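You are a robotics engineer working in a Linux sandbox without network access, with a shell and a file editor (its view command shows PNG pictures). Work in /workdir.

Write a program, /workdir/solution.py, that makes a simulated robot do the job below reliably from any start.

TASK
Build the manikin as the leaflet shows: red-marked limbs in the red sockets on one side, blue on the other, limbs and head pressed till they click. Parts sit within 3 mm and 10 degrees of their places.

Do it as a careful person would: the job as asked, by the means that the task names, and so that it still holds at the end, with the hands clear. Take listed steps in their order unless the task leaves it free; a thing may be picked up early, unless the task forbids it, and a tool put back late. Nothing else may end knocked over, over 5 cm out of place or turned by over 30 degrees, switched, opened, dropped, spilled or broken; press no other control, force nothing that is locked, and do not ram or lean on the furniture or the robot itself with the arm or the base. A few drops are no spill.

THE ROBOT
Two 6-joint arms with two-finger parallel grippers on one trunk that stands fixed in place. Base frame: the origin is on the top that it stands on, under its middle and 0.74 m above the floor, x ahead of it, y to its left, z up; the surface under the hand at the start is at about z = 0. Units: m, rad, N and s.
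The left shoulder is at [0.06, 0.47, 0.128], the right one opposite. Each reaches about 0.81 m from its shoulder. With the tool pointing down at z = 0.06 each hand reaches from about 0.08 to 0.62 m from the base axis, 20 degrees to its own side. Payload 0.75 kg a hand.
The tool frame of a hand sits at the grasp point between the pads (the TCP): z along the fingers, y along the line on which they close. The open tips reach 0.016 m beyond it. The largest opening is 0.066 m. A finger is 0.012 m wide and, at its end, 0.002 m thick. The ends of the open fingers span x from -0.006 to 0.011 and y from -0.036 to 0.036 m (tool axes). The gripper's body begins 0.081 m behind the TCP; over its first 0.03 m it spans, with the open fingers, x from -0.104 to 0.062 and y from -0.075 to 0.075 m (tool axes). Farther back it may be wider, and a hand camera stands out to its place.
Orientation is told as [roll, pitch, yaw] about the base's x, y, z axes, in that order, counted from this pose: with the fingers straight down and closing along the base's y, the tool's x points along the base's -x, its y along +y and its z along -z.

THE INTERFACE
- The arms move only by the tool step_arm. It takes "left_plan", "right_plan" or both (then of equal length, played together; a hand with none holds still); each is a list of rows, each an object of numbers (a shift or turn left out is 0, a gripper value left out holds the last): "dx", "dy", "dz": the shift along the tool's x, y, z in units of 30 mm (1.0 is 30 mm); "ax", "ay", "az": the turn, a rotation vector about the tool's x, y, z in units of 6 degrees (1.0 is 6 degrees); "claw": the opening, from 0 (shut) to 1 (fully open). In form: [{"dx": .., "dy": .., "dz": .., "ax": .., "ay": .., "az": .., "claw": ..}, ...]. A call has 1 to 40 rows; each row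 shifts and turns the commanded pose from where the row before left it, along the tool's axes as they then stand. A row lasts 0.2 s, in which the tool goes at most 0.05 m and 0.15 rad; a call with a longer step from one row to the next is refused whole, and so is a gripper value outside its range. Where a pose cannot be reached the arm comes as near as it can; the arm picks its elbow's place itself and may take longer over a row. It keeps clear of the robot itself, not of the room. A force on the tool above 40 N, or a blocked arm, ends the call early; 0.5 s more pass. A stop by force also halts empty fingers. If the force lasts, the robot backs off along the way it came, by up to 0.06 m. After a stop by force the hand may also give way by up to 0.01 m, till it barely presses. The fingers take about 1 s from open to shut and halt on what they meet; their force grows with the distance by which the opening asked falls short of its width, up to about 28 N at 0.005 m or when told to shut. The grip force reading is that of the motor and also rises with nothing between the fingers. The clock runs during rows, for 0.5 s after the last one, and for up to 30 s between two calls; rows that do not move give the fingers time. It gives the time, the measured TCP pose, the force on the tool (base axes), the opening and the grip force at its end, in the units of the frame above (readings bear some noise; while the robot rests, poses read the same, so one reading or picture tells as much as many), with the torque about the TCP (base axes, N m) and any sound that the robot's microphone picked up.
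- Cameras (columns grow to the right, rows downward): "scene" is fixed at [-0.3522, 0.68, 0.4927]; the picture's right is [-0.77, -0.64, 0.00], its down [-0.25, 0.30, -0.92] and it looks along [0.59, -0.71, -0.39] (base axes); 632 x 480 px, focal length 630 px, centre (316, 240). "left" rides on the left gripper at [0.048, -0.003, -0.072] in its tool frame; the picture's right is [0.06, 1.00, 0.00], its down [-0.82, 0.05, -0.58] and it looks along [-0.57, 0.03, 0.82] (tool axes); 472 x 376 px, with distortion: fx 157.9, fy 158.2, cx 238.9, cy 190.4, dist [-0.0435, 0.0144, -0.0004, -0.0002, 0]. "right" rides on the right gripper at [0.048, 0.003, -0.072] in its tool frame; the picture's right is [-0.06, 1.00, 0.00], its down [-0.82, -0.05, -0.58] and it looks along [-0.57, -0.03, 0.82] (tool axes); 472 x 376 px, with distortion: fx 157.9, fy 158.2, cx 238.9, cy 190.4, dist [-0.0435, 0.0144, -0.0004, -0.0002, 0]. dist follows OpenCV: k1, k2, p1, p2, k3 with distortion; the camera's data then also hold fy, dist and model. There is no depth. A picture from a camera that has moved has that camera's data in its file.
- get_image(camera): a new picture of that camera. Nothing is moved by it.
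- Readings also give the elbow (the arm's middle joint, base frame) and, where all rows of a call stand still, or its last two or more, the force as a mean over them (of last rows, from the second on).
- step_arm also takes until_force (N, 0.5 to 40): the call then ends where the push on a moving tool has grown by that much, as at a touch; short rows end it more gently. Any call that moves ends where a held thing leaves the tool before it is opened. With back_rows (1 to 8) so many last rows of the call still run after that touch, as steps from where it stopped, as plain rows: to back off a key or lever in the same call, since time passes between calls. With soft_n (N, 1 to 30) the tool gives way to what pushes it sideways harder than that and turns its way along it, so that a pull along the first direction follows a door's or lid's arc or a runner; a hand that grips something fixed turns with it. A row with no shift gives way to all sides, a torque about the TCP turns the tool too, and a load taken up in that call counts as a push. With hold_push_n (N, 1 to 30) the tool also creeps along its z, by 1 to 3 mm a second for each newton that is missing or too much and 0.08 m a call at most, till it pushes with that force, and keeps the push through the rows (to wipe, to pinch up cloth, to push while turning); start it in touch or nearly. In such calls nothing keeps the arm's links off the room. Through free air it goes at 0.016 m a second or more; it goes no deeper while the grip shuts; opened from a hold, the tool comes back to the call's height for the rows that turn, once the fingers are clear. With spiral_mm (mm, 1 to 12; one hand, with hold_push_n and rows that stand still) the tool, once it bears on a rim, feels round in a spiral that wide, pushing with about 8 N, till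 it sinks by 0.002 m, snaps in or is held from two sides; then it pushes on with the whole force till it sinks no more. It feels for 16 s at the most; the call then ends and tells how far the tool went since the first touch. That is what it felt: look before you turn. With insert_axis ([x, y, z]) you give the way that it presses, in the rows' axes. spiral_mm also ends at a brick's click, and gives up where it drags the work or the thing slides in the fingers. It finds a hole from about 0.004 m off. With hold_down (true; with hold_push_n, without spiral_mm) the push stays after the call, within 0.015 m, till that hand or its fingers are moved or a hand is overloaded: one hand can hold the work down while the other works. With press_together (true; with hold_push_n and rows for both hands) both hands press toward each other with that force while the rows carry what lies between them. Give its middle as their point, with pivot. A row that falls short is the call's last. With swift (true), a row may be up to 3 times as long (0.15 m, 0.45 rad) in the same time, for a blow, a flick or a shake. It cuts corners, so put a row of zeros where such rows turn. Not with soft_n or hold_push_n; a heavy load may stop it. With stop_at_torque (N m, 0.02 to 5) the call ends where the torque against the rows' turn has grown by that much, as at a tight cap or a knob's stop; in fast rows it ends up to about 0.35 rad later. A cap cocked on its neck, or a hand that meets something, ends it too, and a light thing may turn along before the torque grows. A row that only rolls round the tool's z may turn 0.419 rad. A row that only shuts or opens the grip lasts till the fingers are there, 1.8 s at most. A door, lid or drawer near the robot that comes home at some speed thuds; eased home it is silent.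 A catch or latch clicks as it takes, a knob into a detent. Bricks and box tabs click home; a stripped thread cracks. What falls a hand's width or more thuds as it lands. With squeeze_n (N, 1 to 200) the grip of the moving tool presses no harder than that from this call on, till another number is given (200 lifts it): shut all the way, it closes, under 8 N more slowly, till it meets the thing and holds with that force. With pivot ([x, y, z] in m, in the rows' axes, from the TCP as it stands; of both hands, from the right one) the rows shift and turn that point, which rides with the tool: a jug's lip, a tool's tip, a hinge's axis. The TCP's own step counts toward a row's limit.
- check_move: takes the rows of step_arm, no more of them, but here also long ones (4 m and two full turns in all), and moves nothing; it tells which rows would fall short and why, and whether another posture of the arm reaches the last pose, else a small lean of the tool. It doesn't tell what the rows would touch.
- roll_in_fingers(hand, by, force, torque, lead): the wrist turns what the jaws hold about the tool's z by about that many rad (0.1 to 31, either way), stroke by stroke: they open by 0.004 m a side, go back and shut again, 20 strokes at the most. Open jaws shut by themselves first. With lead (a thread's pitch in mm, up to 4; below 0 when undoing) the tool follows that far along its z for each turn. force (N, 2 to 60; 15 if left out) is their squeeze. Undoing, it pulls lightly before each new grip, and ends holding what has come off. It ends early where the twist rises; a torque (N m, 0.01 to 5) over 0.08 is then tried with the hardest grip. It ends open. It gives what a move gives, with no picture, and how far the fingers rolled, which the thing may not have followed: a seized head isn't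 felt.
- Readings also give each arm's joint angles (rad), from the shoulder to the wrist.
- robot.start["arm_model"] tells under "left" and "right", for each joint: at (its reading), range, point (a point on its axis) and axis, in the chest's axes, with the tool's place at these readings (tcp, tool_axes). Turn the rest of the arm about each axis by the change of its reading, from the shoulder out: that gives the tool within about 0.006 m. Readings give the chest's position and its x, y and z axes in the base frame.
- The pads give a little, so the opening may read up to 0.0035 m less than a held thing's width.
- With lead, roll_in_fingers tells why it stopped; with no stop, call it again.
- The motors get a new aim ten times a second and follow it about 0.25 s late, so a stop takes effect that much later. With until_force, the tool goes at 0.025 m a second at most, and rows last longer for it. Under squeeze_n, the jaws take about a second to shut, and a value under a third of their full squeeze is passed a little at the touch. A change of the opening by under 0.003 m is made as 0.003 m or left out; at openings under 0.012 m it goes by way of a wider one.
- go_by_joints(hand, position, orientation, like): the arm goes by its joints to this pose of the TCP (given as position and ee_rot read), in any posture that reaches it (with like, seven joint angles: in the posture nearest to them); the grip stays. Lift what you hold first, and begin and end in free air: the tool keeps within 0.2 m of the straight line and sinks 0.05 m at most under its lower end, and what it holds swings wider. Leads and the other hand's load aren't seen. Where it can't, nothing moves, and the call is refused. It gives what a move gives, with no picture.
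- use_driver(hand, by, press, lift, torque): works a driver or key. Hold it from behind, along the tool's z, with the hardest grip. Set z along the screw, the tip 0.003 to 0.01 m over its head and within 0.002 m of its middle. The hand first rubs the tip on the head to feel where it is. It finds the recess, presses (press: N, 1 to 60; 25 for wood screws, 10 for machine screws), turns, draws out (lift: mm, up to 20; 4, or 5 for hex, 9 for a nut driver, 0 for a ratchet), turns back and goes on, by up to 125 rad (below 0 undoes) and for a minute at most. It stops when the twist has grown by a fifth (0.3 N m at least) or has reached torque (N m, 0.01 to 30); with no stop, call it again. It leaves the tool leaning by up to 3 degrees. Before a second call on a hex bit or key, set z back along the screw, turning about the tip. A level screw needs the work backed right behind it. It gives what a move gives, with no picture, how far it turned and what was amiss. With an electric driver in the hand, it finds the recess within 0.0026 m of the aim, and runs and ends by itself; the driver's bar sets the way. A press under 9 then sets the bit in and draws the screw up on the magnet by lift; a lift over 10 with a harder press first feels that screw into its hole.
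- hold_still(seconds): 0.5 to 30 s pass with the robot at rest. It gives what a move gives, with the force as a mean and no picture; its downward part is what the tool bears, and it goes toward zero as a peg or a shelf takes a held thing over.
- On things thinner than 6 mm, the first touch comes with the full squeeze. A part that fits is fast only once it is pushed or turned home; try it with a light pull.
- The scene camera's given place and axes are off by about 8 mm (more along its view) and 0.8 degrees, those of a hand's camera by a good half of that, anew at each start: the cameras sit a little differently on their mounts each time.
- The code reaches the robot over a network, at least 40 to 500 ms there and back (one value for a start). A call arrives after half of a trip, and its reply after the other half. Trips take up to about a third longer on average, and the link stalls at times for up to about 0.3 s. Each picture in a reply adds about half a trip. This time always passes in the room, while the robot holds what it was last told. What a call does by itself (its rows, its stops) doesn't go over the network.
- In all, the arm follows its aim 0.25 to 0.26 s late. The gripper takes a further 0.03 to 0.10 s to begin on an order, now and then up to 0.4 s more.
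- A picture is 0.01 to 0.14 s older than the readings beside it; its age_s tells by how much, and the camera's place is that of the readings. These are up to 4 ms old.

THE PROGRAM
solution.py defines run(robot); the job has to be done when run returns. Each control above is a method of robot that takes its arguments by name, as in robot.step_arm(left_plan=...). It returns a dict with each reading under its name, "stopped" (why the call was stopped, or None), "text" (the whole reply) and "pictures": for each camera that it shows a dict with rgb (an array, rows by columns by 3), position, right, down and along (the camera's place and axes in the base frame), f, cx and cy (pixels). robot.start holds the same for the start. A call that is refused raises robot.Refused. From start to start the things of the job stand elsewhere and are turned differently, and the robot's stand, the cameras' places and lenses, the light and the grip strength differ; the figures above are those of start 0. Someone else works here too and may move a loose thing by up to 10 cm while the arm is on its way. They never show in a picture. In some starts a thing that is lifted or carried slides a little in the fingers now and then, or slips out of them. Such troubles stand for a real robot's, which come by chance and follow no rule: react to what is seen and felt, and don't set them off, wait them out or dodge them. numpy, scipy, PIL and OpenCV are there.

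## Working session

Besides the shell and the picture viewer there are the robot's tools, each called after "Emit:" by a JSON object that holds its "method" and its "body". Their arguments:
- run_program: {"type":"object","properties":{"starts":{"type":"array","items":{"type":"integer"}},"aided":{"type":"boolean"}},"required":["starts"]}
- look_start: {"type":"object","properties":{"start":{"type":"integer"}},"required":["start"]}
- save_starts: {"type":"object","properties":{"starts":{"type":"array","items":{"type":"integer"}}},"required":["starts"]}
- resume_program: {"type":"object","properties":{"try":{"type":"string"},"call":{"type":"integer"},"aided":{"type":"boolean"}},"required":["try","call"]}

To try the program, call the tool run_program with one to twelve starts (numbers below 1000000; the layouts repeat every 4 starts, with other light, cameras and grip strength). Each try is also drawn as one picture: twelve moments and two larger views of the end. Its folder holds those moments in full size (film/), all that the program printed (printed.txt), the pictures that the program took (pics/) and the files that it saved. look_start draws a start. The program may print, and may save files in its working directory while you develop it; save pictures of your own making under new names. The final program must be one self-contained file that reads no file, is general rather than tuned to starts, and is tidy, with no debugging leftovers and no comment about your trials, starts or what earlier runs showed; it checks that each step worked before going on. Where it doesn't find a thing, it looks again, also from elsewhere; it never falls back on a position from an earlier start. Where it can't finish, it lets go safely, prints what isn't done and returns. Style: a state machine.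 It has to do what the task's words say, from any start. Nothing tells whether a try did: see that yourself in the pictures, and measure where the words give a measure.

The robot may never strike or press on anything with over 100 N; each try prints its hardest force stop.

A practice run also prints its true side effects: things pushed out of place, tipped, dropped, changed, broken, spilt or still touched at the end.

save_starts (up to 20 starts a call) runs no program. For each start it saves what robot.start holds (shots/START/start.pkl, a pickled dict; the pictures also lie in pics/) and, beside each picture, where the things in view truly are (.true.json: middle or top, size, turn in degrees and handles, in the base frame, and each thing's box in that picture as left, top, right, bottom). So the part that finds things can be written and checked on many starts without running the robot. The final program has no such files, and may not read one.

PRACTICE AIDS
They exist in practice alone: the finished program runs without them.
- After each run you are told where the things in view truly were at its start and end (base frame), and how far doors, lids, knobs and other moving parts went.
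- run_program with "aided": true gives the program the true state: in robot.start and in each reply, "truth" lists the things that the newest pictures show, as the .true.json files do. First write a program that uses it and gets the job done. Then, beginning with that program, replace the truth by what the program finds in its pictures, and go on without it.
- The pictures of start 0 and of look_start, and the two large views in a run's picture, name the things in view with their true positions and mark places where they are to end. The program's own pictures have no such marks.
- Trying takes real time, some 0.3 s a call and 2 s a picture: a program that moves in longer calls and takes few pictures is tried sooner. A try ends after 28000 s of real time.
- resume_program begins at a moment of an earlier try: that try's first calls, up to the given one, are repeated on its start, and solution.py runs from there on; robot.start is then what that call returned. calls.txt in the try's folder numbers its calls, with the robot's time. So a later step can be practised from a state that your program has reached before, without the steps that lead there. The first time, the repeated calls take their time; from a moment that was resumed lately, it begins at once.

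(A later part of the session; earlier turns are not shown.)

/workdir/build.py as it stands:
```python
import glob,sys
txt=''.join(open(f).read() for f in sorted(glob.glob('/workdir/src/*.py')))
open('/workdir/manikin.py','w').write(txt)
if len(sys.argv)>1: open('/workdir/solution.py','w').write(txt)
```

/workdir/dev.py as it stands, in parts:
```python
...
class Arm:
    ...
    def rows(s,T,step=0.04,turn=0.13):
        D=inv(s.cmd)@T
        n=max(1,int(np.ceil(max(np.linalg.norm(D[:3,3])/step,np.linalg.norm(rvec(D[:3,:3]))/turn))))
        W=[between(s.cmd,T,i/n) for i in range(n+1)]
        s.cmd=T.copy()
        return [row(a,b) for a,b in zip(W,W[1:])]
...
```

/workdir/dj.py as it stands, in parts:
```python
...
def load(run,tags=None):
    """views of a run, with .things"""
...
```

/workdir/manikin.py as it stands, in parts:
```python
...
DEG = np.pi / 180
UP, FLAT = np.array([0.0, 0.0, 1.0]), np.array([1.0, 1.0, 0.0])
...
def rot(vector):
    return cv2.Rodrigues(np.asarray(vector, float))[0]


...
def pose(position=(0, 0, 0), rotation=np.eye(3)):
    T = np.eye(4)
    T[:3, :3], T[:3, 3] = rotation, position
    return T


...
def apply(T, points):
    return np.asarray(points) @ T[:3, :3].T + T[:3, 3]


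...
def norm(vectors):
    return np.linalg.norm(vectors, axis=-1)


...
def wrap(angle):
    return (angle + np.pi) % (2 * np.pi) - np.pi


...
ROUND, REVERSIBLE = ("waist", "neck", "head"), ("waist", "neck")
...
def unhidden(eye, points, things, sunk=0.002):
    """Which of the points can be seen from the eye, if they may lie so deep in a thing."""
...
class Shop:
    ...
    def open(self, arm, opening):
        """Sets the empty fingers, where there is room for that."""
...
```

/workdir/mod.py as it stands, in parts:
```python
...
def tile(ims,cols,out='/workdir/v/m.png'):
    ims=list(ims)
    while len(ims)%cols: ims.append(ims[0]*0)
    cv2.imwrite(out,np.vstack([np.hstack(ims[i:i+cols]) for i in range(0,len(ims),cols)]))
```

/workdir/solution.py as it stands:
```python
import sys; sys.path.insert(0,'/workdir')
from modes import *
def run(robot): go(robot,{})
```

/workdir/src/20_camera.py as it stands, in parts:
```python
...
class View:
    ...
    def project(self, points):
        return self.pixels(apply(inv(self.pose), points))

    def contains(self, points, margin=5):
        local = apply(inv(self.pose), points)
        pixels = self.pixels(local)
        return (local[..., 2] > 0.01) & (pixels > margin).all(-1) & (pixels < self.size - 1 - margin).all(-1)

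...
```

```bash
cd /workdir && export OMP_NUM_THREADS=1 && python build.py x && cp solution.py solution_v5.py && cp -r src src_059; for s in 100 381 374 322 321 370 379 93; do echo == $s $(grep -c '^#.* insert' runs/059_start$s/out.txt) inserts $(grep -c '^#.* push' runs/059_start$s/out.txt) pushes; grep -E "TROUBLE|CRASH|END|MOVED" runs/059_start$s/out.txt | cut -c1-170 | grep -v MOVED; done; python - <<'E'
import json
for s in (300,301,302,303):
  for t in json.load(open(f'shots/{s}/pics/000_scene.true.json')) if isinstance(json.load(open(f'shots/{s}/pics/000_scene.true.json')),list) else json.load(open(f'shots/{s}/pics/000_scene.true.json'))['things']:
    if any(k in t['name'] for k in('head','neck','waist','pelvis')) and s<302: print(s,t)
E
```

```text
== 100 13 inserts 1 pushes
END ['red leg', 'blue leg', 'pelvis', 'waist', 'chest', 'neck', 'head', 'blue arm', 'red arm'] []
== 381 12 inserts 1 pushes
END ['red leg', 'blue leg', 'pelvis', 'waist', 'chest', 'neck', 'head', 'blue arm', 'red arm'] []
== 374 17 inserts 2 pushes
TROUBLE #293 take waist the waist has not come away in the fingers
TROUBLE #913 take_over blue arm the right hand has missed the blue arm
END ['red leg', 'blue leg', 'pelvis', 'waist', 'chest', 'neck', 'head', 'blue arm', 'red arm'] []
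== 322 19 inserts 2 pushes
TROUBLE #530 check head the head has not stayed in its place
TROUBLE #792 take_over blue arm the left hand has missed the blue arm
END ['red leg', 'blue leg', 'pelvis', 'waist', 'chest', 'neck', 'head', 'blue arm', 'red arm'] []
== 321 18 inserts 1 pushes
END ['red leg', 'blue leg', 'pelvis', 'waist', 'chest', 'neck', 'head', 'blue arm', 'red arm'] []
== 370 12 inserts 3 pushes
TROUBLE #487 reach neck the neck does not stand as it seemed to
END ['red leg', 'blue leg', 'pelvis', 'waist', 'chest', 'neck', 'head', 'blue arm', 'red arm'] []
== 379 20 inserts 1 pushes
END ['red leg', 'blue leg', 'pelvis', 'waist', 'chest', 'neck', 'head', 'blue arm', 'red arm'] []
== 93 16 inserts 3 pushes
TROUBLE #470 reach neck the neck does not stand as it seemed to
END ['red leg', 'blue leg', 'pelvis', 'waist', 'chest', 'neck', 'head', 'blue arm', 'red arm'] []
300 {'name': 'manikin pelvis', 'centre': [0.131, -0.045, 0.016], 'size': [0.064, 0.04, 0.032], 'yaw': -117.0, 'tilt': 0, 'foot_top_z': [0.0, 0.032], 'box': [355, 299, 393, 328]}
300 {'name': 'manikin waist ball', 'centre': [0.079, 0.071, 0.009], 'size': [0.034, 0.034, 0.018], 'yaw': -81.0, 'tilt': 0, 'foot_top_z': [0.0, 0.018], 'box': [345, 346, 369, 366]}
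300 {'name': 'manikin neck', 'centre': [0.156, -0.145, 0.008], 'size': [0.02, 0.02, 0.015], 'yaw': -112.0, 'tilt': 0, 'foot_top_z': [0.0, 0.015], 'box': [390, 288, 401, 300]}
300 {'name': 'manikin head', 'centre': [0.047, -0.185, 0.02], 'size': [0.032, 0.032, 0.04], 'yaw': -123.0, 'tilt': 0, 'foot_top_z': [0.0, 0.04], 'box': [456, 285, 475, 310]}
301 {'name': 'manikin pelvis', 'centre': [0.15, 0.027, 0.016], 'size': [0.064, 0.04, 0.032], 'yaw': -83.0, 'tilt': 0, 'foot_top_z': [0.0, 0.032], 'box': [319, 306, 357, 343]}
301 {'name': 'manikin waist ball', 'centre': [0.071, 0.064, 0.009], 'size': [0.034, 0.034, 0.018], 'yaw': -104.0, 'tilt': 0, 'foot_top_z': [0.0, 0.018], 'box': [279, 324, 287, 338]}
301 {'name': 'manikin neck', 'centre': [0.131, -0.047, 0.008], 'size': [0.02, 0.02, 0.015], 'yaw': -103.0, 'tilt': 0, 'foot_top_z': [0.0, 0.015], 'box': [353, 351, 369, 368]}
301 {'name': 'manikin head', 'centre': [0.048, -0.128, 0.02], 'size': [0.032, 0.032, 0.04], 'yaw': -117.0, 'tilt': 0, 'foot_top_z': [0.0, 0.04], 'box': [336, 395, 365, 433]}
```

```bash
cd /workdir && export OMP_NUM_THREADS=1 && python - <<'E'
from dj import *
from mod import tile
ims=[]
for run in('059_start321','059_start93'):
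  V=load(run)
  for name in('head','neck','waist'):
    c=[]
    for t,v in V.items():
        th=v.things.get(name)
        p=apply(th.pose,[th.middle]); d=norm(p[0]-v.pose[:3,3])
        if v.contains(p,40)[0] and d<.17 and unhidden(v.pose[:3,3],p,v.fingers+v.other_arm)[0]: c.append((t,d,v,p))
    for t,d,v,p in [c[int(i)] for i in np.linspace(0,len(c)-1,8 if name=='head' else 4)]:
        x,y=v.project(p)[0]; r=int(.032/d*200)
        im=cv2.getRectSubPix(v.rgb,(2*r,2*r),(float(x),float(y)))[::-1,::-1,::-1]
        im=cv2.resize(im,(220,220),interpolation=cv2.INTER_CUBIC); cv2.putText(im,'%s %d %s'%(name,t,v.e['state']),(2,14),0,.45,(0,255,255),1); ims.append(im)
tile(ims,8)
E
```

```text
(no output)
```

View /workdir/v/m.png

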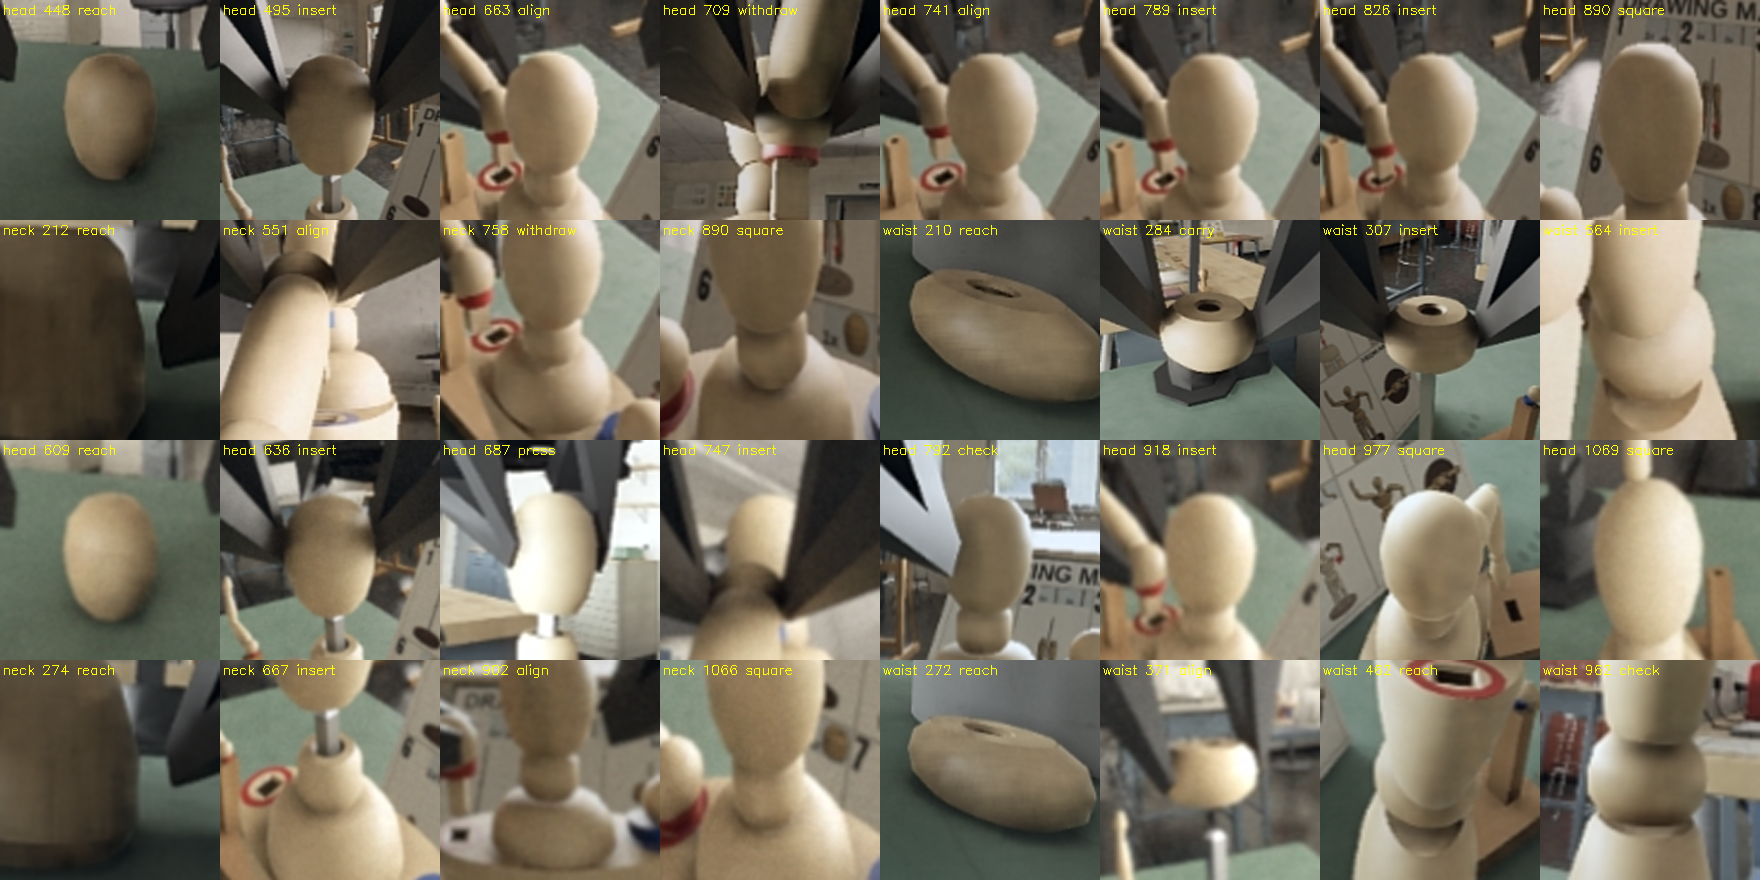

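```bash
cd /workdir && show(){ awk -v a=$2 -v b=$3 '/^#[0-9]+ /{n=substr($1,2)+0} n>=a&&n<=b' runs/059_start$1/out.txt | grep -v -E "settle|found |^ +move" | cut -c1-150; }; echo 374; show 374 270 296; show 374 770 915; echo 370; show 370 470 490; echo 93; show 93 455 472
```

```text
374
#272 press pelvis t496 real526 w37.7 off [-0.1 0.3 1.8 -0.2 -0.2 0.4]
    lean #273 4 [0.3 0. -0.3 0.3 0.3 0.4] F [1.4 0.4 9. ] w37.7
    lean #274 0 [0.1 -0.1 -0.  0.1 0.2 0.4] F [-1.2 3.6 -1.8] w37.7
#274 release pelvis t499 real529 w37.7 off [-0.2 0.6 -0.3 -0.7 0.2 1.2]
#276 check pelvis t503 real532 w43.8 
   fit pelvis 277,278 0.38/79 [-0.1 -0.4 -0.4 0.1 0.1 2.2] vs truth [-1.2 0.3 -0.9] yaw 0 tilt 0.1/0
   fit stand 277,278 0.35/254 [0.1 -0.6 -0.1 0.  0. -0.5] vs truth [-1.  0.1 -0.7] yaw -0 tilt 0.0/0
#278 choose pelvis t503 real534 w43.8 
#278 reach waist t503 real536 w43.8 left final h180 t35 m4.2 q[1.1 0.5 1.6 0.6 1.4 -2.2]
   fit waist 288 0.45/57 [-0.8 0.6 -0.2 -0.  0.  0. ] vs truth [-1.6 1.7 -0.2] yaw 103 tilt 0.0/0
!!MOVED #289 waist [0.105, 0.062, 0.009] -103.0 0 -> [0.047, 0.071, 0.009] -103.0 0
   fit waist 288,290 0.22/138 [-0.  0. -0.2 0.  0.1 0. ] vs truth [56.4 -7.3 -0.3] yaw 103 tilt 0.1/0
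#290 take waist t528 real555 w51.6 
      #291 t531 l {'squeeze_n': 200} F [-0.7, 1.3, 3.1] w 0.0
TROUBLE #293 take waist the waist has not come away in the fingers
  truth {'name': 'manikin waist ball', 'centre': [0.047, 0.071, 0.009], 'size': [0.034, 0.034, 0.018], 'yaw': -103.0, 'tilt': 0, 'foot_top_z': [0.0, 0
Trouble: the waist has not come away in the fingers
#296 survey waist t535 real561 w52.2 
#777 insert blue arm t1378 real1519 w18.3 off [0.7 2.4 19.7 -0.2 -0.3 -1. ]
   fit blue arm 782,783 0.35/139 [-0.  0.2 -0.3 0.1 0.2 -0.1] vs truth [0.6 0.5 -1.7] yaw -3 tilt 0.8/3
   fit chest 782,783 0.17/99 [0.1 -0.1 0. -0.  0.  0.1] vs truth [-0.1 0.6 0.1] yaw 1 tilt 0.8/0
   fit stand 782,783 0.35/246 [0. -0. 0. 0. 0. 0.] vs truth [0.3 0.4 -1.1] yaw -0 tilt 0.0/0
   fit blue arm 788,789 0.37/135 [0.1 0.1 -0.  0.1 -0. -0.1] vs truth [0.5 -0.1 -1.1] yaw -3 tilt 0.6/3
   fit chest 788,789 0.19/100 [0.3 -0.1 -0.1 0.1 0.1 0.4] vs truth [0.3 0.4 -0. ] yaw 1 tilt 0.8/0
   fit stand 788,789 0.34/242 [-0.5 0.1 0.  0.  0. -0. ] vs truth [-0.2 0.5 -1. ] yaw -0 tilt 0.0/0
#798 withdraw blue arm t1402 real1547 w18.3 
   fit blue arm 800,801 0.36/130 [0.3 0.5 0.3 3. -0.3 -0.5] vs truth [1.1 0.6 -1.5] yaw -4 tilt 5.0/7
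   fit chest 800,801 0.21/99 [0.3 0.1 -0.2 -0.  0.1 0.4] vs truth [0.7 0.5 -0.3] yaw 2 tilt 0.8/0
   fit stand 800,801 0.33/233 [0. 0.1 0.1 0. 0. 0. ] vs truth [-0.2 0.6 -0.9] yaw -0 tilt 0.0/0
#801 insert blue arm t1404 real1552 w18.3 off [1.9 -2.9 23.9 0.6 4.2 -0.8]
   fit blue arm 808,809 0.36/142 [0.2 0.  0.1 0.1 -0.  0.1] vs truth [0.6 0.3 -2.2] yaw -3 tilt 1.3/3
   fit chest 808,809 0.19/101 [-0.3 0.1 -0. -0. -0.1 -0.8] vs truth [0.3 0.6 -0.3] yaw 1 tilt 0.8/0
   fit stand 808,809 0.36/252 [0.3 -0.1 0.  0.  0. -0. ] vs truth [0.2 0.5 -0.9] yaw -0 tilt 0.0/0
   fit blue arm 812,813 0.36/145 [-0.1 0. -0.2 0.  0.1 0. ] vs truth [1.2 -0.3 -1.4] yaw -3 tilt 1.1/3
   fit chest 812,813 0.18/90 [0.1 0.  0. -0.  0.  0.1] vs truth [0.4 0.6 -0.3] yaw 1 tilt 0.8/0
   fit stand 812,813 0.35/244 [-0.1 0.  0.  0.  0. -0. ] vs truth [0.1 0.5 -0.9] yaw -0 tilt 0.0/0
#822 press blue arm t1430 real1581 w18.3 off [0.9 2.3 10.6 0.5 0.8 -0.2]
    lean #823 4 [0.4 -0.1 2.4 0.3 -0.1 0. ] F [2.5 5.5 9.2] w18.3
    lean #824 4 [0.2 -0.2 4.9 0.7 -0.3 -0. ] F [3.2 7.6 13.7] w18.3
    lean #825 7 [0.2 -0.2 4.9 0.9 -0.3 0.1] F [-2.7 -2.8 9.7] w18.3
    lean #826 10 [0.4 -0.5 3.9 0.8 -0.4 0.1] F [-1.3 -4.1 14.9] w18.3
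    lean #827 0 [0.1 0.2 -0.  0.2 -0.1 -0. ] F [-0.1 2.4 -0.6] w18.3
   fit blue arm 828,829 0.37/132 [0.2 -0.2 2.4 1.5 0.5 -2.5] vs truth [0.4 0.3 -1.5] yaw -4 tilt 4.1/6
   fit chest 828,829 0.20/87 [-0.  0.2 -0.1 -0.1 -0.1 0.4] vs truth [0.3 0.9 -0.4] yaw -1 tilt 0.7/0
   fit stand 828,829 0.35/261 [0.3 -0.3 0.  0.  0. -0. ] vs truth [0.4 0.2 -0.9] yaw -0 tilt 0.0/0
#829 withdraw blue arm t1437 real1599 w18.3 
   fit blue arm 831,832 0.36/142 [0.1 0.1 -1.4 -0.2 0.1 0.1] vs truth [0.8 -0.4 -2.7] yaw -4 tilt 4.3/6
   fit chest 831,832 0.19/98 [-0. -0.1 0.2 -0.2 -0.  0.4] vs truth [0.2 0.8 -0.2] yaw -0 tilt 0.6/0
   fit stand 831,832 0.35/255 [0.  0.2 0.  0.  0. -0. ] vs truth [0.4 0.3 -0.8] yaw -0 tilt 0.0/0
#832 insert blue arm t1441 real1607 w18.3 off [2.1 3.4 21.1 0.4 3.7 -3.5]
   fit blue arm 839,840 0.37/139 [0.1 -0.1 0.3 0.2 -0.1 -0.2] vs truth [1.3 0.1 -1.9] yaw -3 tilt 1.5/4
   fit chest 839,840 0.16/101 [0.  0. -0. -0. -0. -0.1] vs truth [0.2 0.8 -0.2] yaw -0 tilt 0.6/0
   fit stand 839,840 0.36/234 [-0.  0.2 0. -0.  0. -0. ] vs truth [0.3 0.5 -0.8] yaw -0 tilt 0.0/0
   fit blue arm 844,845 0.35/136 [-0. -0.1 0.  0.1 -0. -0.1] vs truth [1.1 0.2 -2. ] yaw -3 tilt 0.8/3
   fit chest 844,845 0.18/98 [0.2 -0. -0.  0.  0.  0.2] vs truth [0.5 0.8 -0.3] yaw -0 tilt 0.6/0
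   fit stand 844,845 0.35/230 [-0.3 0.1 0. -0.  0.  0. ] vs truth [0.1 0.7 -0.8] yaw -0 tilt 0.0/0
#854 press blue arm t1468 real1640 w18.3 off [0.5 -1.1 12.5 0.5 1.2 0.1]
    lean #855 4 [-0.4 -2.1 6.7 0.7 -0.2 0. ] F [1.2 5.2 10.8] w18.3
    lean #856 0 [-0. -0.1 0.1 0.1 -0. -0. ] F [1.5 5.8 0.8] w18.3
   fit blue arm 857,858 0.35/133 [0.4 1.7 2.1 10.8 -1.2 -0.6] vs truth [2.2 -0.2 -1.7] yaw -4 tilt 13.4/15
   fit chest 857,858 0.19/93 [-0.2 0. -0.1 -0.1 -0.1 -0.5] vs truth [0.2 0.9 -0.4] yaw 0 tilt 0.6/0
   fit stand 857,858 0.36/231 [0.3 0.2 -0.1 0.  0.  0. ] vs truth [0.4 0.9 -0.9] yaw -0 tilt 0.0/0
#858 withdraw blue arm t1471 real1648 w18.3 
   fit blue arm 860,861 0.32/136 [-0.2 0.1 -0.3 0.5 0.4 0.6] vs truth [1.8 0.3 -2.8] yaw -4 tilt 14.3/16
   fit chest 860,861 0.18/101 [0.2 -0.2 -0.1 0. -0.  0.2] vs truth [0.4 0.7 -0.4] yaw 1 tilt 0.6/0
   fit stand 860,861 0.36/227 [-0.3 0.  0.1 0.  0.  0. ] vs truth [0.1 0.9 -0.8] yaw -0 tilt 0.0/0
#861 carry blue arm t1474 real1653 w18.3 
#861 regrasp blue arm t1474 real1653 w18.3 
#863 offer blue arm t1490 real1666 w18.3 
#870 reach blue arm t1507 real1686 w65.5 left spare [47.3 -14.4 -36.8] h70 t76 m10.0 q[1.5 -0.3 1.6 -0.  1.6 2.5]
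   fit blue arm 879 0.30/137 [-2.8 1.5 7.9 -3.4 -5.  1.2] vs truth [-1.2 1.8 3.1] yaw 1 tilt 66.9/67
   fit blue arm 879,881 0.31/326 [-1.1 1.  2.1 -1.6 -1.7 0.2] vs truth [-2.  2.3 4.4] yaw 2 tilt 66.8/67
#882 take_over blue arm t1525 real1703 w25.5 
      #883 t1526 l {'squeeze_n': 200} F [0.6, -6.8, 2.7] w 0.0125
   fit blue arm 886,887 0.28/275 [2. -4. -5.6 4.9 1.5 -0.9] vs truth [-0.3 0.4 1.4] yaw 0 tilt 69.5/69
#887 carry blue arm t1530 real1709 w12.5 
#887 regrasp blue arm t1530 real1709 w12.5 
#889 offer blue arm t1542 real1718 w12.5 
#896 reach blue arm t1560 real1736 w24.4 right final h160 t20 m3.4 q[1.4 0.3 1.4 0.1 0.9 0.9]
   fit blue arm 905 0.36/85 [-0.8 -8.9 6.6 1.1 -5.3 -7.7] vs truth [1.6 -2.9 5.2] yaw -7 tilt 30.1/31
   fit blue arm 905,907 0.33/198 [-0.9 1.3 -1.9 -0.1 0.5 1.1] vs truth [0.2 -2.2 3.5] yaw -6 tilt 30.2/31
#910 take_over blue arm t1583 real1757 w37.4 
      #911 t1584 r {'squeeze_n': 200} F [-1.0, -1.3, 0.0] w 0.0
TROUBLE #913 take_over blue arm the right hand has missed the blue arm
  truth {'name': 'hanging manikin arm', 'centre': [0.108, 0.117, 0.121], 'size': [0.067, 0.032, 0.109], 'yaw': -132.0, 'tilt': 29, 'foot_top_z': [0.06
Trouble: the right hand has missed the blue arm
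370
#470 press chest t862 real947 w41.3 off [0.9 0.  2.6 -0.2 -0.4 -0.1]
    lean #471 4 [-0.  0.2 -1.2 -0.  0.2 -0.1] F [1.1 -0.1 1.7] w41.3
    lean #472 0 [-0.2 -0.  0.4 -0.1 0.2 0. ] F [0.9 -2.4 -1.1] w41.3
#472 release chest t865 real951 w41.3 off [0.9 -0.5 -0.8 -0.6 -0.6 -0.2]
#474 check chest t869 real954 w47.4 
   fit chest 475,476 0.36/224 [-0.3 0.2 -0.4 0.2 -0. -0.6] vs truth [0.6 1.8 0.1] yaw -0 tilt 0.2/0
   fit stand 475,476 0.35/112 [-0.3 0.2 -0.3 -0.  0.  0.3] vs truth [0.6 0.9 -0.4] yaw -1 tilt 0.0/0
#476 choose chest t869 real956 w47.4 
#476 reach neck t869 real957 w65.9 right final h-120 t28 m3.3 q[1.5 0.3 1.8 0.2 1.5 -2.8]
!!MOVED #484 neck [0.025, -0.164, 0.008] -94.0 0 -> [0.085, -0.19, 0.008] -93.0 0
   fit neck 486 0.00/40 [0.1 0.1 -0. -0.  0. -0. ] vs truth [-60.8 27.8 -0.3] yaw 93 tilt 0.0/0
TROUBLE #487 reach neck the neck does not stand as it seemed to
  truth {'name': 'manikin neck', 'centre': [0.085, -0.19, 0.008], 'size': [0.02, 0.02, 0.015], 'yaw': -93.0, 'tilt': 0, 'foot_top_z': [0.0, 0.015]}
Trouble: the neck does not stand as it seemed to
#490 survey neck t893 real978 w37.8 
93
#455 release chest t719 real816 w41.6 off [1.9 1.5 -1.1 -0.2 -1.1 1. ]
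#457 check chest t723 real819 w46.4 
   fit chest 458,459 0.31/213 [0.  0.1 -0.3 0.1 0.1 2.1] vs truth [-0.2 0.9 2.4] yaw 0 tilt 0.2/0
   fit stand 458,459 0.38/102 [-0.3 -0.  0.1 0.  0.  0.3] vs truth [-0.5 0.9 2.2] yaw -0 tilt 0.0/0
#459 choose chest t723 real820 w46.4 
#459 reach neck t723 real821 w46.4 left final h-165 t28 m3.1 q[1.2 0.7 1.2 0.5 1.3 -1.8]
!!MOVED #467 neck [0.131, -0.047, 0.008] -103.0 0 -> [0.131, -0.107, 0.008] -103.0 0
   fit neck 469 0.00/42 [0. 0. -0. -0. 0. -0.] vs truth [0.7 62.2 -0.3] yaw 103 tilt 0.0/0
TROUBLE #470 reach neck the neck does not stand as it seemed to
  truth {'name': 'manikin neck', 'centre': [0.131, -0.109, 0.008], 'size': [0.02, 0.02, 0.015], 'yaw': -103.0, 'tilt': 0, 'foot_top_z': [0.0, 0.015]}
Trouble: the neck does not stand as it seemed to
```

```bash
cd /workdir && md5sum solution.py solution_v5.py && diff solution_v4.py solution.py; python -m pyflakes solution.py 2>/dev/null
```

```text
fbc7ab5fe93e236394d13208bb3e6491  solution.py
fbc7ab5fe93e236394d13208bb3e6491  solution_v5.py
418a419
> DIM = 50        # a camera whose middle grey is darker than this needs brightening
430a432
>         self.grey, self.white = np.maximum(np.quantile(start["pictures"][side]["rgb"], (0.5, 0.999)), (1, 2))
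467a470,476
> def brightened(pictures, grey, white):
>     """The mean of a dim camera's pictures, with its middle grey and its white raised to the usual ones."""
>     power = np.clip(np.log(0.42) / np.log(grey / white), 0.6, 1)
>     rgb = 230 * (np.mean([picture["rgb"] for picture in pictures], 0) / white) ** power
>     return {**pictures[len(pictures) // 2], "rgb": np.minimum(rgb, 255)}
> 
> 
1160,1161c1169,1171
<         picture = self.link.call("get_image", camera=self.side)["pictures"][self.side]
<         return View(picture, self.rig, self.q, self.opening)
---
>         rig, dim = self.rig, self.rig.grey < DIM
>         pictures = [self.link.call("get_image", camera=self.side)["pictures"][self.side] for _ in range(5 if dim else 1)]
>         return View(brightened(pictures, rig.grey, rig.white) if dim else pictures[0], rig, self.q, self.opening)
1633c1643,1644
<         self.things[name].pose = found.pose
---
>         backwards = name == "pelvis" and found.pose[:3, 0] @ seats[0][:3, 0] < 0       # its front and back look alike
>         self.things[name].pose = found.pose @ flat_pose(0, 0, 0, np.pi * backwards)
```

Emit:
{"method": "run_program", "body": {"starts": [101,102,103,104,105,106,107,108]}}

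```text
start 101: the program ran to its end; ended at 1518 s after 894 calls; force stops 0; side effects: none; picture: runs/060_start101/film.png
truly, at the start (base frame, m): manikin stand middle [0.299, 0.053, 0.149], turned -72.0 degrees; manikin pelvis middle [0.15, 0.027, 0.016], turned -83.0 degrees; manikin waist ball middle [0.071, 0.064, 0.009], turned -104.0 degrees; manikin chest middle [0.039, 0.165, 0.029], turned -53.0 degrees; manikin neck middle [0.131, -0.047, 0.008], turned -103.0 degrees; straight manikin leg middle [0.332, 0.247, 0.084], turned -69.0 degrees; bent manikin leg middle [0.338, -0.088, 0.084], turned -121.0 degrees; raised manikin arm middle [0.293, 0.356, 0.15], turned -69.0 degrees; hanging manikin arm middle [0.267, -0.188, 0.07], turned -121.0 degrees; manikin head middle [0.048, -0.128, 0.02], turned -117.0 degrees; limb holder middle [0.306, -0.135, 0.053], turned -121.0 degrees; leaflet middle [0.532, 0.031, 0.133], turned -88.0 degrees; limb holder middle [0.318, 0.29, 0.053], turned -69.0 degrees
truly, at the end (base frame, m): manikin stand middle [0.298, 0.053, 0.149], turned -71.0 degrees; manikin pelvis middle [0.298, 0.053, 0.177], turned -70.0 degrees; manikin waist ball middle [0.299, 0.053, 0.202], turned 3.0 degrees; manikin chest middle [0.298, 0.053, 0.24], turned -72.0 degrees; manikin neck middle [0.299, 0.053, 0.277], turned 6.0 degrees; straight manikin leg middle [0.286, 0.069, 0.084], turned -71.0 degrees; bent manikin leg middle [0.297, 0.025, 0.084], turned -72.0 degrees; raised manikin arm middle [0.279, 0.112, 0.299], turned -72.0 degrees; hanging manikin arm middle [0.312, -0.005, 0.22], turned -70.0 degrees; manikin head middle [0.299, 0.053, 0.304], turned 87.0 degrees; limb holder middle [0.318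, 0.291, 0.053], turned -69.0 degrees; ink pad middle [0.065, -0.72, 0.147], turned -90.0 degrees

start 102: the program ran to its end; ended at 1502 s after 778 calls; force stops 0; side effects: none; picture: runs/060_start102/film.png
truly, at the start (base frame, m): manikin stand middle [0.24, -0.018, 0.149], turned -97.0 degrees; manikin pelvis middle [0.111, -0.026, 0.016], turned -107.0 degrees; manikin waist ball middle [0.105, 0.062, 0.009], turned -103.0 degrees; manikin chest middle [0.016, 0.186, 0.029], turned -102.0 degrees; manikin neck middle [0.025, -0.164, 0.008], turned -94.0 degrees; straight manikin leg middle [0.206, 0.203, 0.084], turned -107.0 degrees; bent manikin leg middle [0.232, -0.179, 0.084], turned -103.0 degrees; raised manikin arm middle [0.242, 0.313, 0.15], turned -107.0 degrees; hanging manikin arm middle [0.197, -0.297, 0.07], turned -103.0 degrees; manikin head middle [0.032, -0.23, 0.02], turned -91.0 degrees; limb holder middle [0.222, 0.245, 0.053], turned -107.0 degrees; limb holder middle [0.218, -0.235, 0.053], turned -103.0 degrees; leaflet middle [0.443, 0.067, 0.133], turned -92.0 degrees
truly, at the end (base frame, m): manikin stand middle [0.24, -0.017, 0.149], turned -97.0 degrees; manikin pelvis middle [0.24, -0.017, 0.177], turned -97.0 degrees; manikin waist ball middle [0.24, -0.018, 0.202], turned -51.0 degrees; manikin chest middle [0.24, -0.017, 0.24], turned -97.0 degrees; manikin neck middle [0.24, -0.017, 0.277], turned 75.0 degrees; straight manikin leg middle [0.236, 0.003, 0.084], turned -96.0 degrees; bent manikin leg middle [0.227, -0.041, 0.084], turned -98.0 degrees; raised manikin arm middle [0.247, 0.045, 0.299], turned -97.0 degrees; hanging manikin arm middle [0.228, -0.076, 0.22], turned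 -96.0 degrees; manikin head middle [0.24, -0.017, 0.304], turned 23.0 degrees; limb holder middle [0.222, 0.245, 0.053], turned -107.0 degrees; limb holder middle [0.218, -0.235, 0.053], turned -104.0 degrees

start 103: the program ran to its end; ended at 1516 s after 842 calls; force stops 0; side effects: none; picture: runs/060_start103/film.png
truly, at the start (base frame, m): manikin stand middle [0.282, 0.024, 0.149], turned -93.0 degrees; manikin pelvis middle [0.166, -0.008, 0.016], turned -77.0 degrees; manikin waist ball middle [0.108, 0.078, 0.009], turned -115.0 degrees; manikin chest middle [0.154, 0.269, 0.029], turned -79.0 degrees; manikin neck middle [0.164, -0.104, 0.008], turned -115.0 degrees; straight manikin leg middle [0.316, 0.171, 0.084], turned -56.0 degrees; bent manikin leg middle [0.287, -0.147, 0.084], turned -114.0 degrees; raised manikin arm middle [0.254, 0.268, 0.15], turned -56.0 degrees; hanging manikin arm middle [0.231, -0.256, 0.07], turned -114.0 degrees; manikin head middle [0.152, -0.272, 0.02], turned -74.0 degrees; leaflet middle [0.509, 0.065, 0.133], turned -87.0 degrees; limb holder middle [0.293, 0.209, 0.053], turned -56.0 degrees; limb holder middle [0.262, -0.198, 0.053], turned -114.0 degrees
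truly, at the end (base frame, m): manikin stand middle [0.282, 0.025, 0.149], turned -93.0 degrees; manikin pelvis middle [0.282, 0.025, 0.177], turned -91.0 degrees; manikin waist ball middle [0.282, 0.025, 0.202], turned -35.0 degrees; manikin chest middle [0.282, 0.025, 0.24], turned -93.0 degrees; manikin neck middle [0.282, 0.025, 0.277], turned -136.0 degrees; straight manikin leg middle [0.277, 0.044, 0.084], turned -93.0 degrees; bent manikin leg middle [0.27, 0.0, 0.084], turned -92.0 degrees; raised manikin arm middle [0.284, 0.086, 0.3], turned -91.0 degrees; hanging manikin arm middle [0.272, -0.034, 0.22], turned -95.0 degrees; manikin head middle [0.282, 0.025, 0.304], turned 29.0 degrees; ink pad middle [0.065, -0.72, 0.147], turned -90.0 degrees; limb holder middle [0.293, 0.21, 0.053], turned -56.0 degrees; limb holder middle [0.262, -0.199, 0.053], turned -114.0 degrees

start 104: the program ran to its end; ended at 2719 s after 1366 calls; force stops 0; side effects: none; picture: runs/060_start104/film.png
truly, at the start (base frame, m): manikin stand middle [0.22, 0.08, 0.149], turned -89.0 degrees; manikin pelvis middle [0.131, -0.045, 0.016], turned -117.0 degrees; manikin waist ball middle [0.079, 0.071, 0.009], turned -81.0 degrees; manikin chest middle [0.04, 0.226, 0.029], turned -58.0 degrees; manikin neck middle [0.156, -0.145, 0.008], turned -112.0 degrees; straight manikin leg middle [0.27, 0.218, 0.084], turned -85.0 degrees; bent manikin leg middle [0.244, -0.094, 0.084], turned -91.0 degrees; raised manikin arm middle [0.261, 0.333, 0.15], turned -85.0 degrees; hanging manikin arm middle [0.235, -0.216, 0.07], turned -91.0 degrees; manikin head middle [0.047, -0.185, 0.02], turned -123.0 degrees; limb holder middle [0.242, -0.151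, 0.053], turned -91.0 degrees; leaflet middle [0.485, 0.155, 0.133], turned -88.0 degrees; limb holder middle [0.268, 0.263, 0.053], turned -85.0 degrees
truly, at the end (base frame, m): manikin stand middle [0.215, 0.081, 0.149], turned -91.0 degrees; manikin pelvis middle [0.215, 0.081, 0.177], turned -97.0 degrees; manikin waist ball middle [0.215, 0.081, 0.202], turned -64.0 degrees; manikin chest middle [0.214, 0.081, 0.24], turned -91.0 degrees; manikin neck middle [0.214, 0.081, 0.277], turned -88.0 degrees; straight manikin leg middle [0.209, 0.1, 0.084], turned -90.0 degrees; bent manikin leg middle [0.204, 0.056, 0.084], turned -91.0 degrees; raised manikin arm middle [0.215, 0.143, 0.3], turned -90.0 degrees; hanging manikin arm middle [0.208, 0.022, 0.22], turned -90.0 degrees; manikin head middle [0.215, 0.081, 0.304], turned 88.0 degrees; limb holder middle [0.268, 0.263, 0.053], turned -84.0 degrees; ink pad middle [0.065, -0.72, 0.147], turned -90.0 degrees; leaflet middle [0.485, 0.155, 0.133], turned -88.0 degrees
Trouble: the red arm has slipped out of the fingers
Trouble: not found: red arm

start 105: the program ran to its end; ended at 1741 s after 1016 calls; force stops 0; side effects: none; picture: runs/060_start105/film.png
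truly, at the start (base frame, m): manikin stand middle [0.299, 0.053, 0.149], turned -72.0 degrees; manikin pelvis middle [0.15, 0.027, 0.016], turned -83.0 degrees; manikin waist ball middle [0.071, 0.064, 0.009], turned -104.0 degrees; manikin chest middle [0.039, 0.165, 0.029], turned -53.0 degrees; manikin neck middle [0.131, -0.047, 0.008], turned -103.0 degrees; straight manikin leg middle [0.332, 0.247, 0.084], turned -69.0 degrees; bent manikin leg middle [0.338, -0.088, 0.084], turned -121.0 degrees; raised manikin arm middle [0.293, 0.356, 0.15], turned -69.0 degrees; hanging manikin arm middle [0.267, -0.188, 0.07], turned -121.0 degrees; manikin head middle [0.048, -0.128, 0.02], turned -117.0 degrees; leaflet middle [0.532, 0.031, 0.133], turned -88.0 degrees; limb holder middle [0.306, -0.135, 0.053], turned -121.0 degrees; limb holder middle [0.318, 0.29, 0.053], turned -69.0 degrees
truly, at the end (base frame, m): manikin stand middle [0.299, 0.052, 0.149], turned -72.0 degrees; manikin pelvis middle [0.298, 0.052, 0.177], turned -74.0 degrees; manikin waist ball middle [0.298, 0.052, 0.202], turned 3.0 degrees; manikin chest middle [0.298, 0.052, 0.24], turned -71.0 degrees; manikin neck middle [0.299, 0.052, 0.277], turned 4.0 degrees; straight manikin leg middle [0.287, 0.068, 0.084], turned -72.0 degrees; bent manikin leg middle [0.297, 0.025, 0.084], turned -73.0 degrees; raised manikin arm middle [0.278, 0.111, 0.3], turned -71.0 degrees; hanging manikin arm middle [0.313, -0.006, 0.22], turned -69.0 degrees; manikin head middle [0.299, 0.053, 0.305], turned 92.0 degrees; limb holder middle [0.311, 0.299, 0.053], turned -72.0 degrees; ink pad middle [0.065, -0.72, 0.147], turned -90.0 degrees
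Trouble: the red arm has slipped out of the fingers

start 106: the program ran to its end; ended at 1551 s after 859 calls; force stops 0; side effects: none; picture: runs/060_start106/film.png
truly, at the start (base frame, m): manikin stand middle [0.24, -0.018, 0.149], turned -97.0 degrees; manikin pelvis middle [0.111, -0.026, 0.016], turned -107.0 degrees; manikin chest middle [0.016, 0.186, 0.029], turned -102.0 degrees; manikin neck middle [0.025, -0.164, 0.008], turned -94.0 degrees; straight manikin leg middle [0.206, 0.203, 0.084], turned -107.0 degrees; bent manikin leg middle [0.232, -0.179, 0.084], turned -103.0 degrees; raised manikin arm middle [0.242, 0.313, 0.15], turned -107.0 degrees; hanging manikin arm middle [0.197, -0.297, 0.07], turned -103.0 degrees; manikin head middle [0.032, -0.23, 0.02], turned -91.0 degrees; limb holder middle [0.218, -0.235, 0.053], turned -103.0 degrees; limb holder middle [0.222, 0.245, 0.053], turned -107.0 degrees; leaflet middle [0.443, 0.067, 0.133], turned -92.0 degrees
truly, at the end (base frame, m): manikin stand middle [0.24, -0.019, 0.149], turned -97.0 degrees; manikin pelvis middle [0.24, -0.019, 0.177], turned -96.0 degrees; manikin waist ball middle [0.24, -0.019, 0.202], turned -30.0 degrees; manikin chest middle [0.24, -0.019, 0.24], turned -97.0 degrees; manikin neck middle [0.24, -0.019, 0.277], turned 85.0 degrees; straight manikin leg middle [0.236, 0.001, 0.084], turned -97.0 degrees; bent manikin leg middle [0.227, -0.043, 0.084], turned -98.0 degrees; raised manikin arm middle [0.248, 0.043, 0.3], turned -97.0 degrees; hanging manikin arm middle [0.228, -0.077, 0.22], turned -94.0 degrees; manikin head middle [0.24, -0.019, 0.304], turned 114.0 degrees; limb holder middle [0.222, 0.245, 0.053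], turned -107.0 degrees; limb holder middle [0.218, -0.236, 0.053], turned -104.0 degrees

start 107: the program ran to its end; ended at 1896 s after 1224 calls; force stops 0; side effects: none; picture: runs/060_start107/film.png
truly, at the start (base frame, m): manikin stand middle [0.282, 0.024, 0.149], turned -93.0 degrees; manikin pelvis middle [0.166, -0.008, 0.016], turned -77.0 degrees; manikin waist ball middle [0.108, 0.078, 0.009], turned -115.0 degrees; manikin chest middle [0.154, 0.269, 0.029], turned -79.0 degrees; manikin neck middle [0.164, -0.104, 0.008], turned -115.0 degrees; straight manikin leg middle [0.316, 0.171, 0.084], turned -56.0 degrees; bent manikin leg middle [0.287, -0.147, 0.084], turned -114.0 degrees; raised manikin arm middle [0.254, 0.268, 0.15], turned -56.0 degrees; hanging manikin arm middle [0.231, -0.256, 0.07], turned -114.0 degrees; manikin head middle [0.152, -0.272, 0.02], turned -74.0 degrees; leaflet middle [0.509, 0.065, 0.133], turned -87.0 degrees; limb holder middle [0.293, 0.209, 0.053], turned -56.0 degrees; limb holder middle [0.262, -0.198, 0.053], turned -114.0 degrees
truly, at the end (base frame, m): manikin stand middle [0.282, 0.024, 0.149], turned -93.0 degrees; manikin pelvis middle [0.282, 0.024, 0.177], turned -96.0 degrees; manikin waist ball middle [0.282, 0.025, 0.202], turned -36.0 degrees; manikin chest middle [0.282, 0.024, 0.24], turned -94.0 degrees; manikin neck middle [0.282, 0.025, 0.277], turned -138.0 degrees; straight manikin leg middle [0.277, 0.044, 0.084], turned -94.0 degrees; bent manikin leg middle [0.27, 0.0, 0.084], turned -92.0 degrees; raised manikin arm middle [0.286, 0.086, 0.3], turned -94.0 degrees; hanging manikin arm middle [0.272, -0.035, 0.22], turned -93.0 degrees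; manikin head middle [0.282, 0.024, 0.304], turned 66.0 degrees; ink pad middle [0.065, -0.72, 0.147], turned -90.0 degrees; limb holder middle [0.294, 0.209, 0.053], turned -57.0 degrees; limb holder middle [0.263, -0.2, 0.053], turned -115.0 degrees

start 108: the program ran to its end; ended at 1983 s after 977 calls; force stops 0; side effects: none; picture: runs/060_start108/film.png
truly, at the start (base frame, m): manikin stand middle [0.22, 0.08, 0.149], turned -89.0 degrees; manikin pelvis middle [0.131, -0.045, 0.016], turned -117.0 degrees; manikin waist ball middle [0.079, 0.071, 0.009], turned -81.0 degrees; manikin chest middle [0.04, 0.226, 0.029], turned -58.0 degrees; manikin neck middle [0.156, -0.145, 0.008], turned -112.0 degrees; straight manikin leg middle [0.27, 0.218, 0.084], turned -85.0 degrees; bent manikin leg middle [0.244, -0.094, 0.084], turned -91.0 degrees; raised manikin arm middle [0.261, 0.333, 0.15], turned -85.0 degrees; hanging manikin arm middle [0.235, -0.216, 0.07], turned -91.0 degrees; manikin head middle [0.047, -0.185, 0.02], turned -123.0 degrees; leaflet middle [0.485, 0.155, 0.133], turned -88.0 degrees; limb holder middle [0.242, -0.151, 0.053], turned -91.0 degrees; limb holder middle [0.268, 0.263, 0.053], turned -85.0 degrees
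truly, at the end (base frame, m): manikin stand middle [0.221, 0.079, 0.149], turned -91.0 degrees; manikin pelvis middle [0.221, 0.079, 0.177], turned -89.0 degrees; manikin waist ball middle [0.222, 0.079, 0.202], turned -63.0 degrees; manikin chest middle [0.222, 0.079, 0.24], turned -91.0 degrees; manikin neck middle [0.221, 0.079, 0.277], turned -72.0 degrees; straight manikin leg middle [0.215, 0.098, 0.084], turned -90.0 degrees; bent manikin leg middle [0.211, 0.054, 0.084], turned -90.0 degrees; raised manikin arm middle [0.223, 0.141, 0.299], turned -92.0 degrees; hanging manikin arm middle [0.215, 0.019, 0.22], turned -90.0 degrees; manikin head middle [0.221, 0.079, 0.304], turned -8.0 degrees; limb holder middle [0.266, 0.27, 0.053], turned -89.0 degrees; leaflet middle [0.485, 0.155, 0.133], turned -88.0 degrees
Trouble: the head does not stand as it seemed to
Trouble: the right hand has missed the red arm
```

```bash
cd /workdir && md5sum solution.py solution_v5.py && ls runs | tail -9 && cat > meas.py <<'E'
# end states (mm, deg) as told after each run -> offsets from the places, in the stand's frame
import numpy as np,sys
from manikin import *
N='pelvis,waist,chest,neck,red leg,blue leg,red arm,blue arm,head'.split(',')
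NOM=dict(zip(N,[(0,0,176.5),(0,0,202),(0,0,240),(0,0,276.5),(-19.3,-6.3,84),(25,-10.4,84),(-62,0,299.5),(59,-6.5,220),(0,0,304)]))
for line in sys.stdin:
    s,*rows=line.split(';'); rows=np.array([r.split() for r in rows],float); st=rows[0]
    off={n:(norm(rot(UP*-st[3]*DEG)@np.r_[r[:2]-st[:2],r[2]]-NOM[n]),0 if n in ROUND else abs(wrap((r[3]-st[3])*DEG)/DEG)) for n,r in zip(N,rows[1:])}
    a=max(off,key=lambda n:off[n][0]); b=max(off,key=lambda n:off[n][1]); print(s,'worst %.1f mm (%s), %.0f deg (%s)'%(off[a][0],a,off[b][1],b))
E
python meas.py <<'E'
101;298 53 149 -71;298 53 177 -70;299 53 202 3;298 53 240 -72;299 53 277 6;286 69 84 -71;297 25 84 -72;279 112 299 -72;312 -5 220 -70;299 53 304 87
102;240 -17 149 -97;240 -17 177 -97;240 -18 202 -51;240 -17 240 -97;240 -17 277 75;236 3 84 -96;227 -41 84 -98;247 45 299 -97;228 -76 220 -96;240 -17 304 23
103;282 25 149 -93;282 25 177 -91;282 25 202 -35;282 25 240 -93;282 25 277 -136;277 44 84 -93;270 0 84 -92;284 86 300 -91;272 -34 220 -95;282 25 304 29
104;215 81 149 -91;215 81 177 -97;215 81 202 -64;214 81 240 -91;214 81 277 -88;209 100 84 -90;204 56 84 -91;215 143 300 -90;208 22 220 -90;215 81 304 88
105;299 52 149 -72;298 52 177 -74;298 52 202 3;298 52 240 -71;299 52 277 4;287 68 84 -72;297 25 84 -73;278 111 300 -71;313 -6 220 -69;299 53 305 92
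106;240 -19 149 -97;240 -19 177 -96;240 -19 202 -30;240 -19 240 -97;240 -19 277 85;236 1 84 -97;227 -43 84 -98;248 43 300 -97;228 -77 220 -94;240 -19 304 114
107;282 24 149 -93;282 24 177 -96;282 25 202 -36;282 24 240 -94;282 25 277 -138;277 44 84 -94;270 0 84 -92;286 86 300 -94;272 -35 220 -93;282 24 304 66
108;221 79 149 -91;221 79 177 -89;222 79 202 -63;222 79 240 -91;221 79 277 -72;215 98 84 -90;211 54 84 -90;223 141 299 -92;215 19 220 -90;221 79 304 -8
E
for s in 101 102 103 104 105 106 107 108; do echo $s: $(cat runs/060_start$s/printed.txt); done; head -5 runs/060_start104/calls.txt
```

```text
fbc7ab5fe93e236394d13208bb3e6491  solution.py
fbc7ab5fe93e236394d13208bb3e6491  solution_v5.py
059_start93
060_start101
060_start102
060_start103
060_start104
060_start105
060_start106
060_start107
060_start108
101 worst 1.3 mm (red arm), 1 deg (pelvis)
102 worst 2.1 mm (blue arm), 1 deg (red leg)
103 worst 1.6 mm (red arm), 2 deg (pelvis)
104 worst 1.2 mm (red arm), 6 deg (pelvis)
105 worst 2.0 mm (blue arm), 3 deg (blue arm)
106 worst 1.7 mm (blue arm), 3 deg (blue arm)
107 worst 1.1 mm (neck), 3 deg (pelvis)
108 worst 1.9 mm (blue arm), 2 deg (pelvis)
101:
102:
103:
104: Trouble: the red arm has slipped out of the fingers Trouble: not found: red arm
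105: Trouble: the red arm has slipped out of the fingers
106:
107:
108: Trouble: the head does not stand as it seemed to Trouble: the right hand has missed the red arm
1 2.5 s step_arm
2 4.9 s step_arm
3 12.2 s step_arm
4 17.3 s step_arm
5 20.7 s step_arm
```

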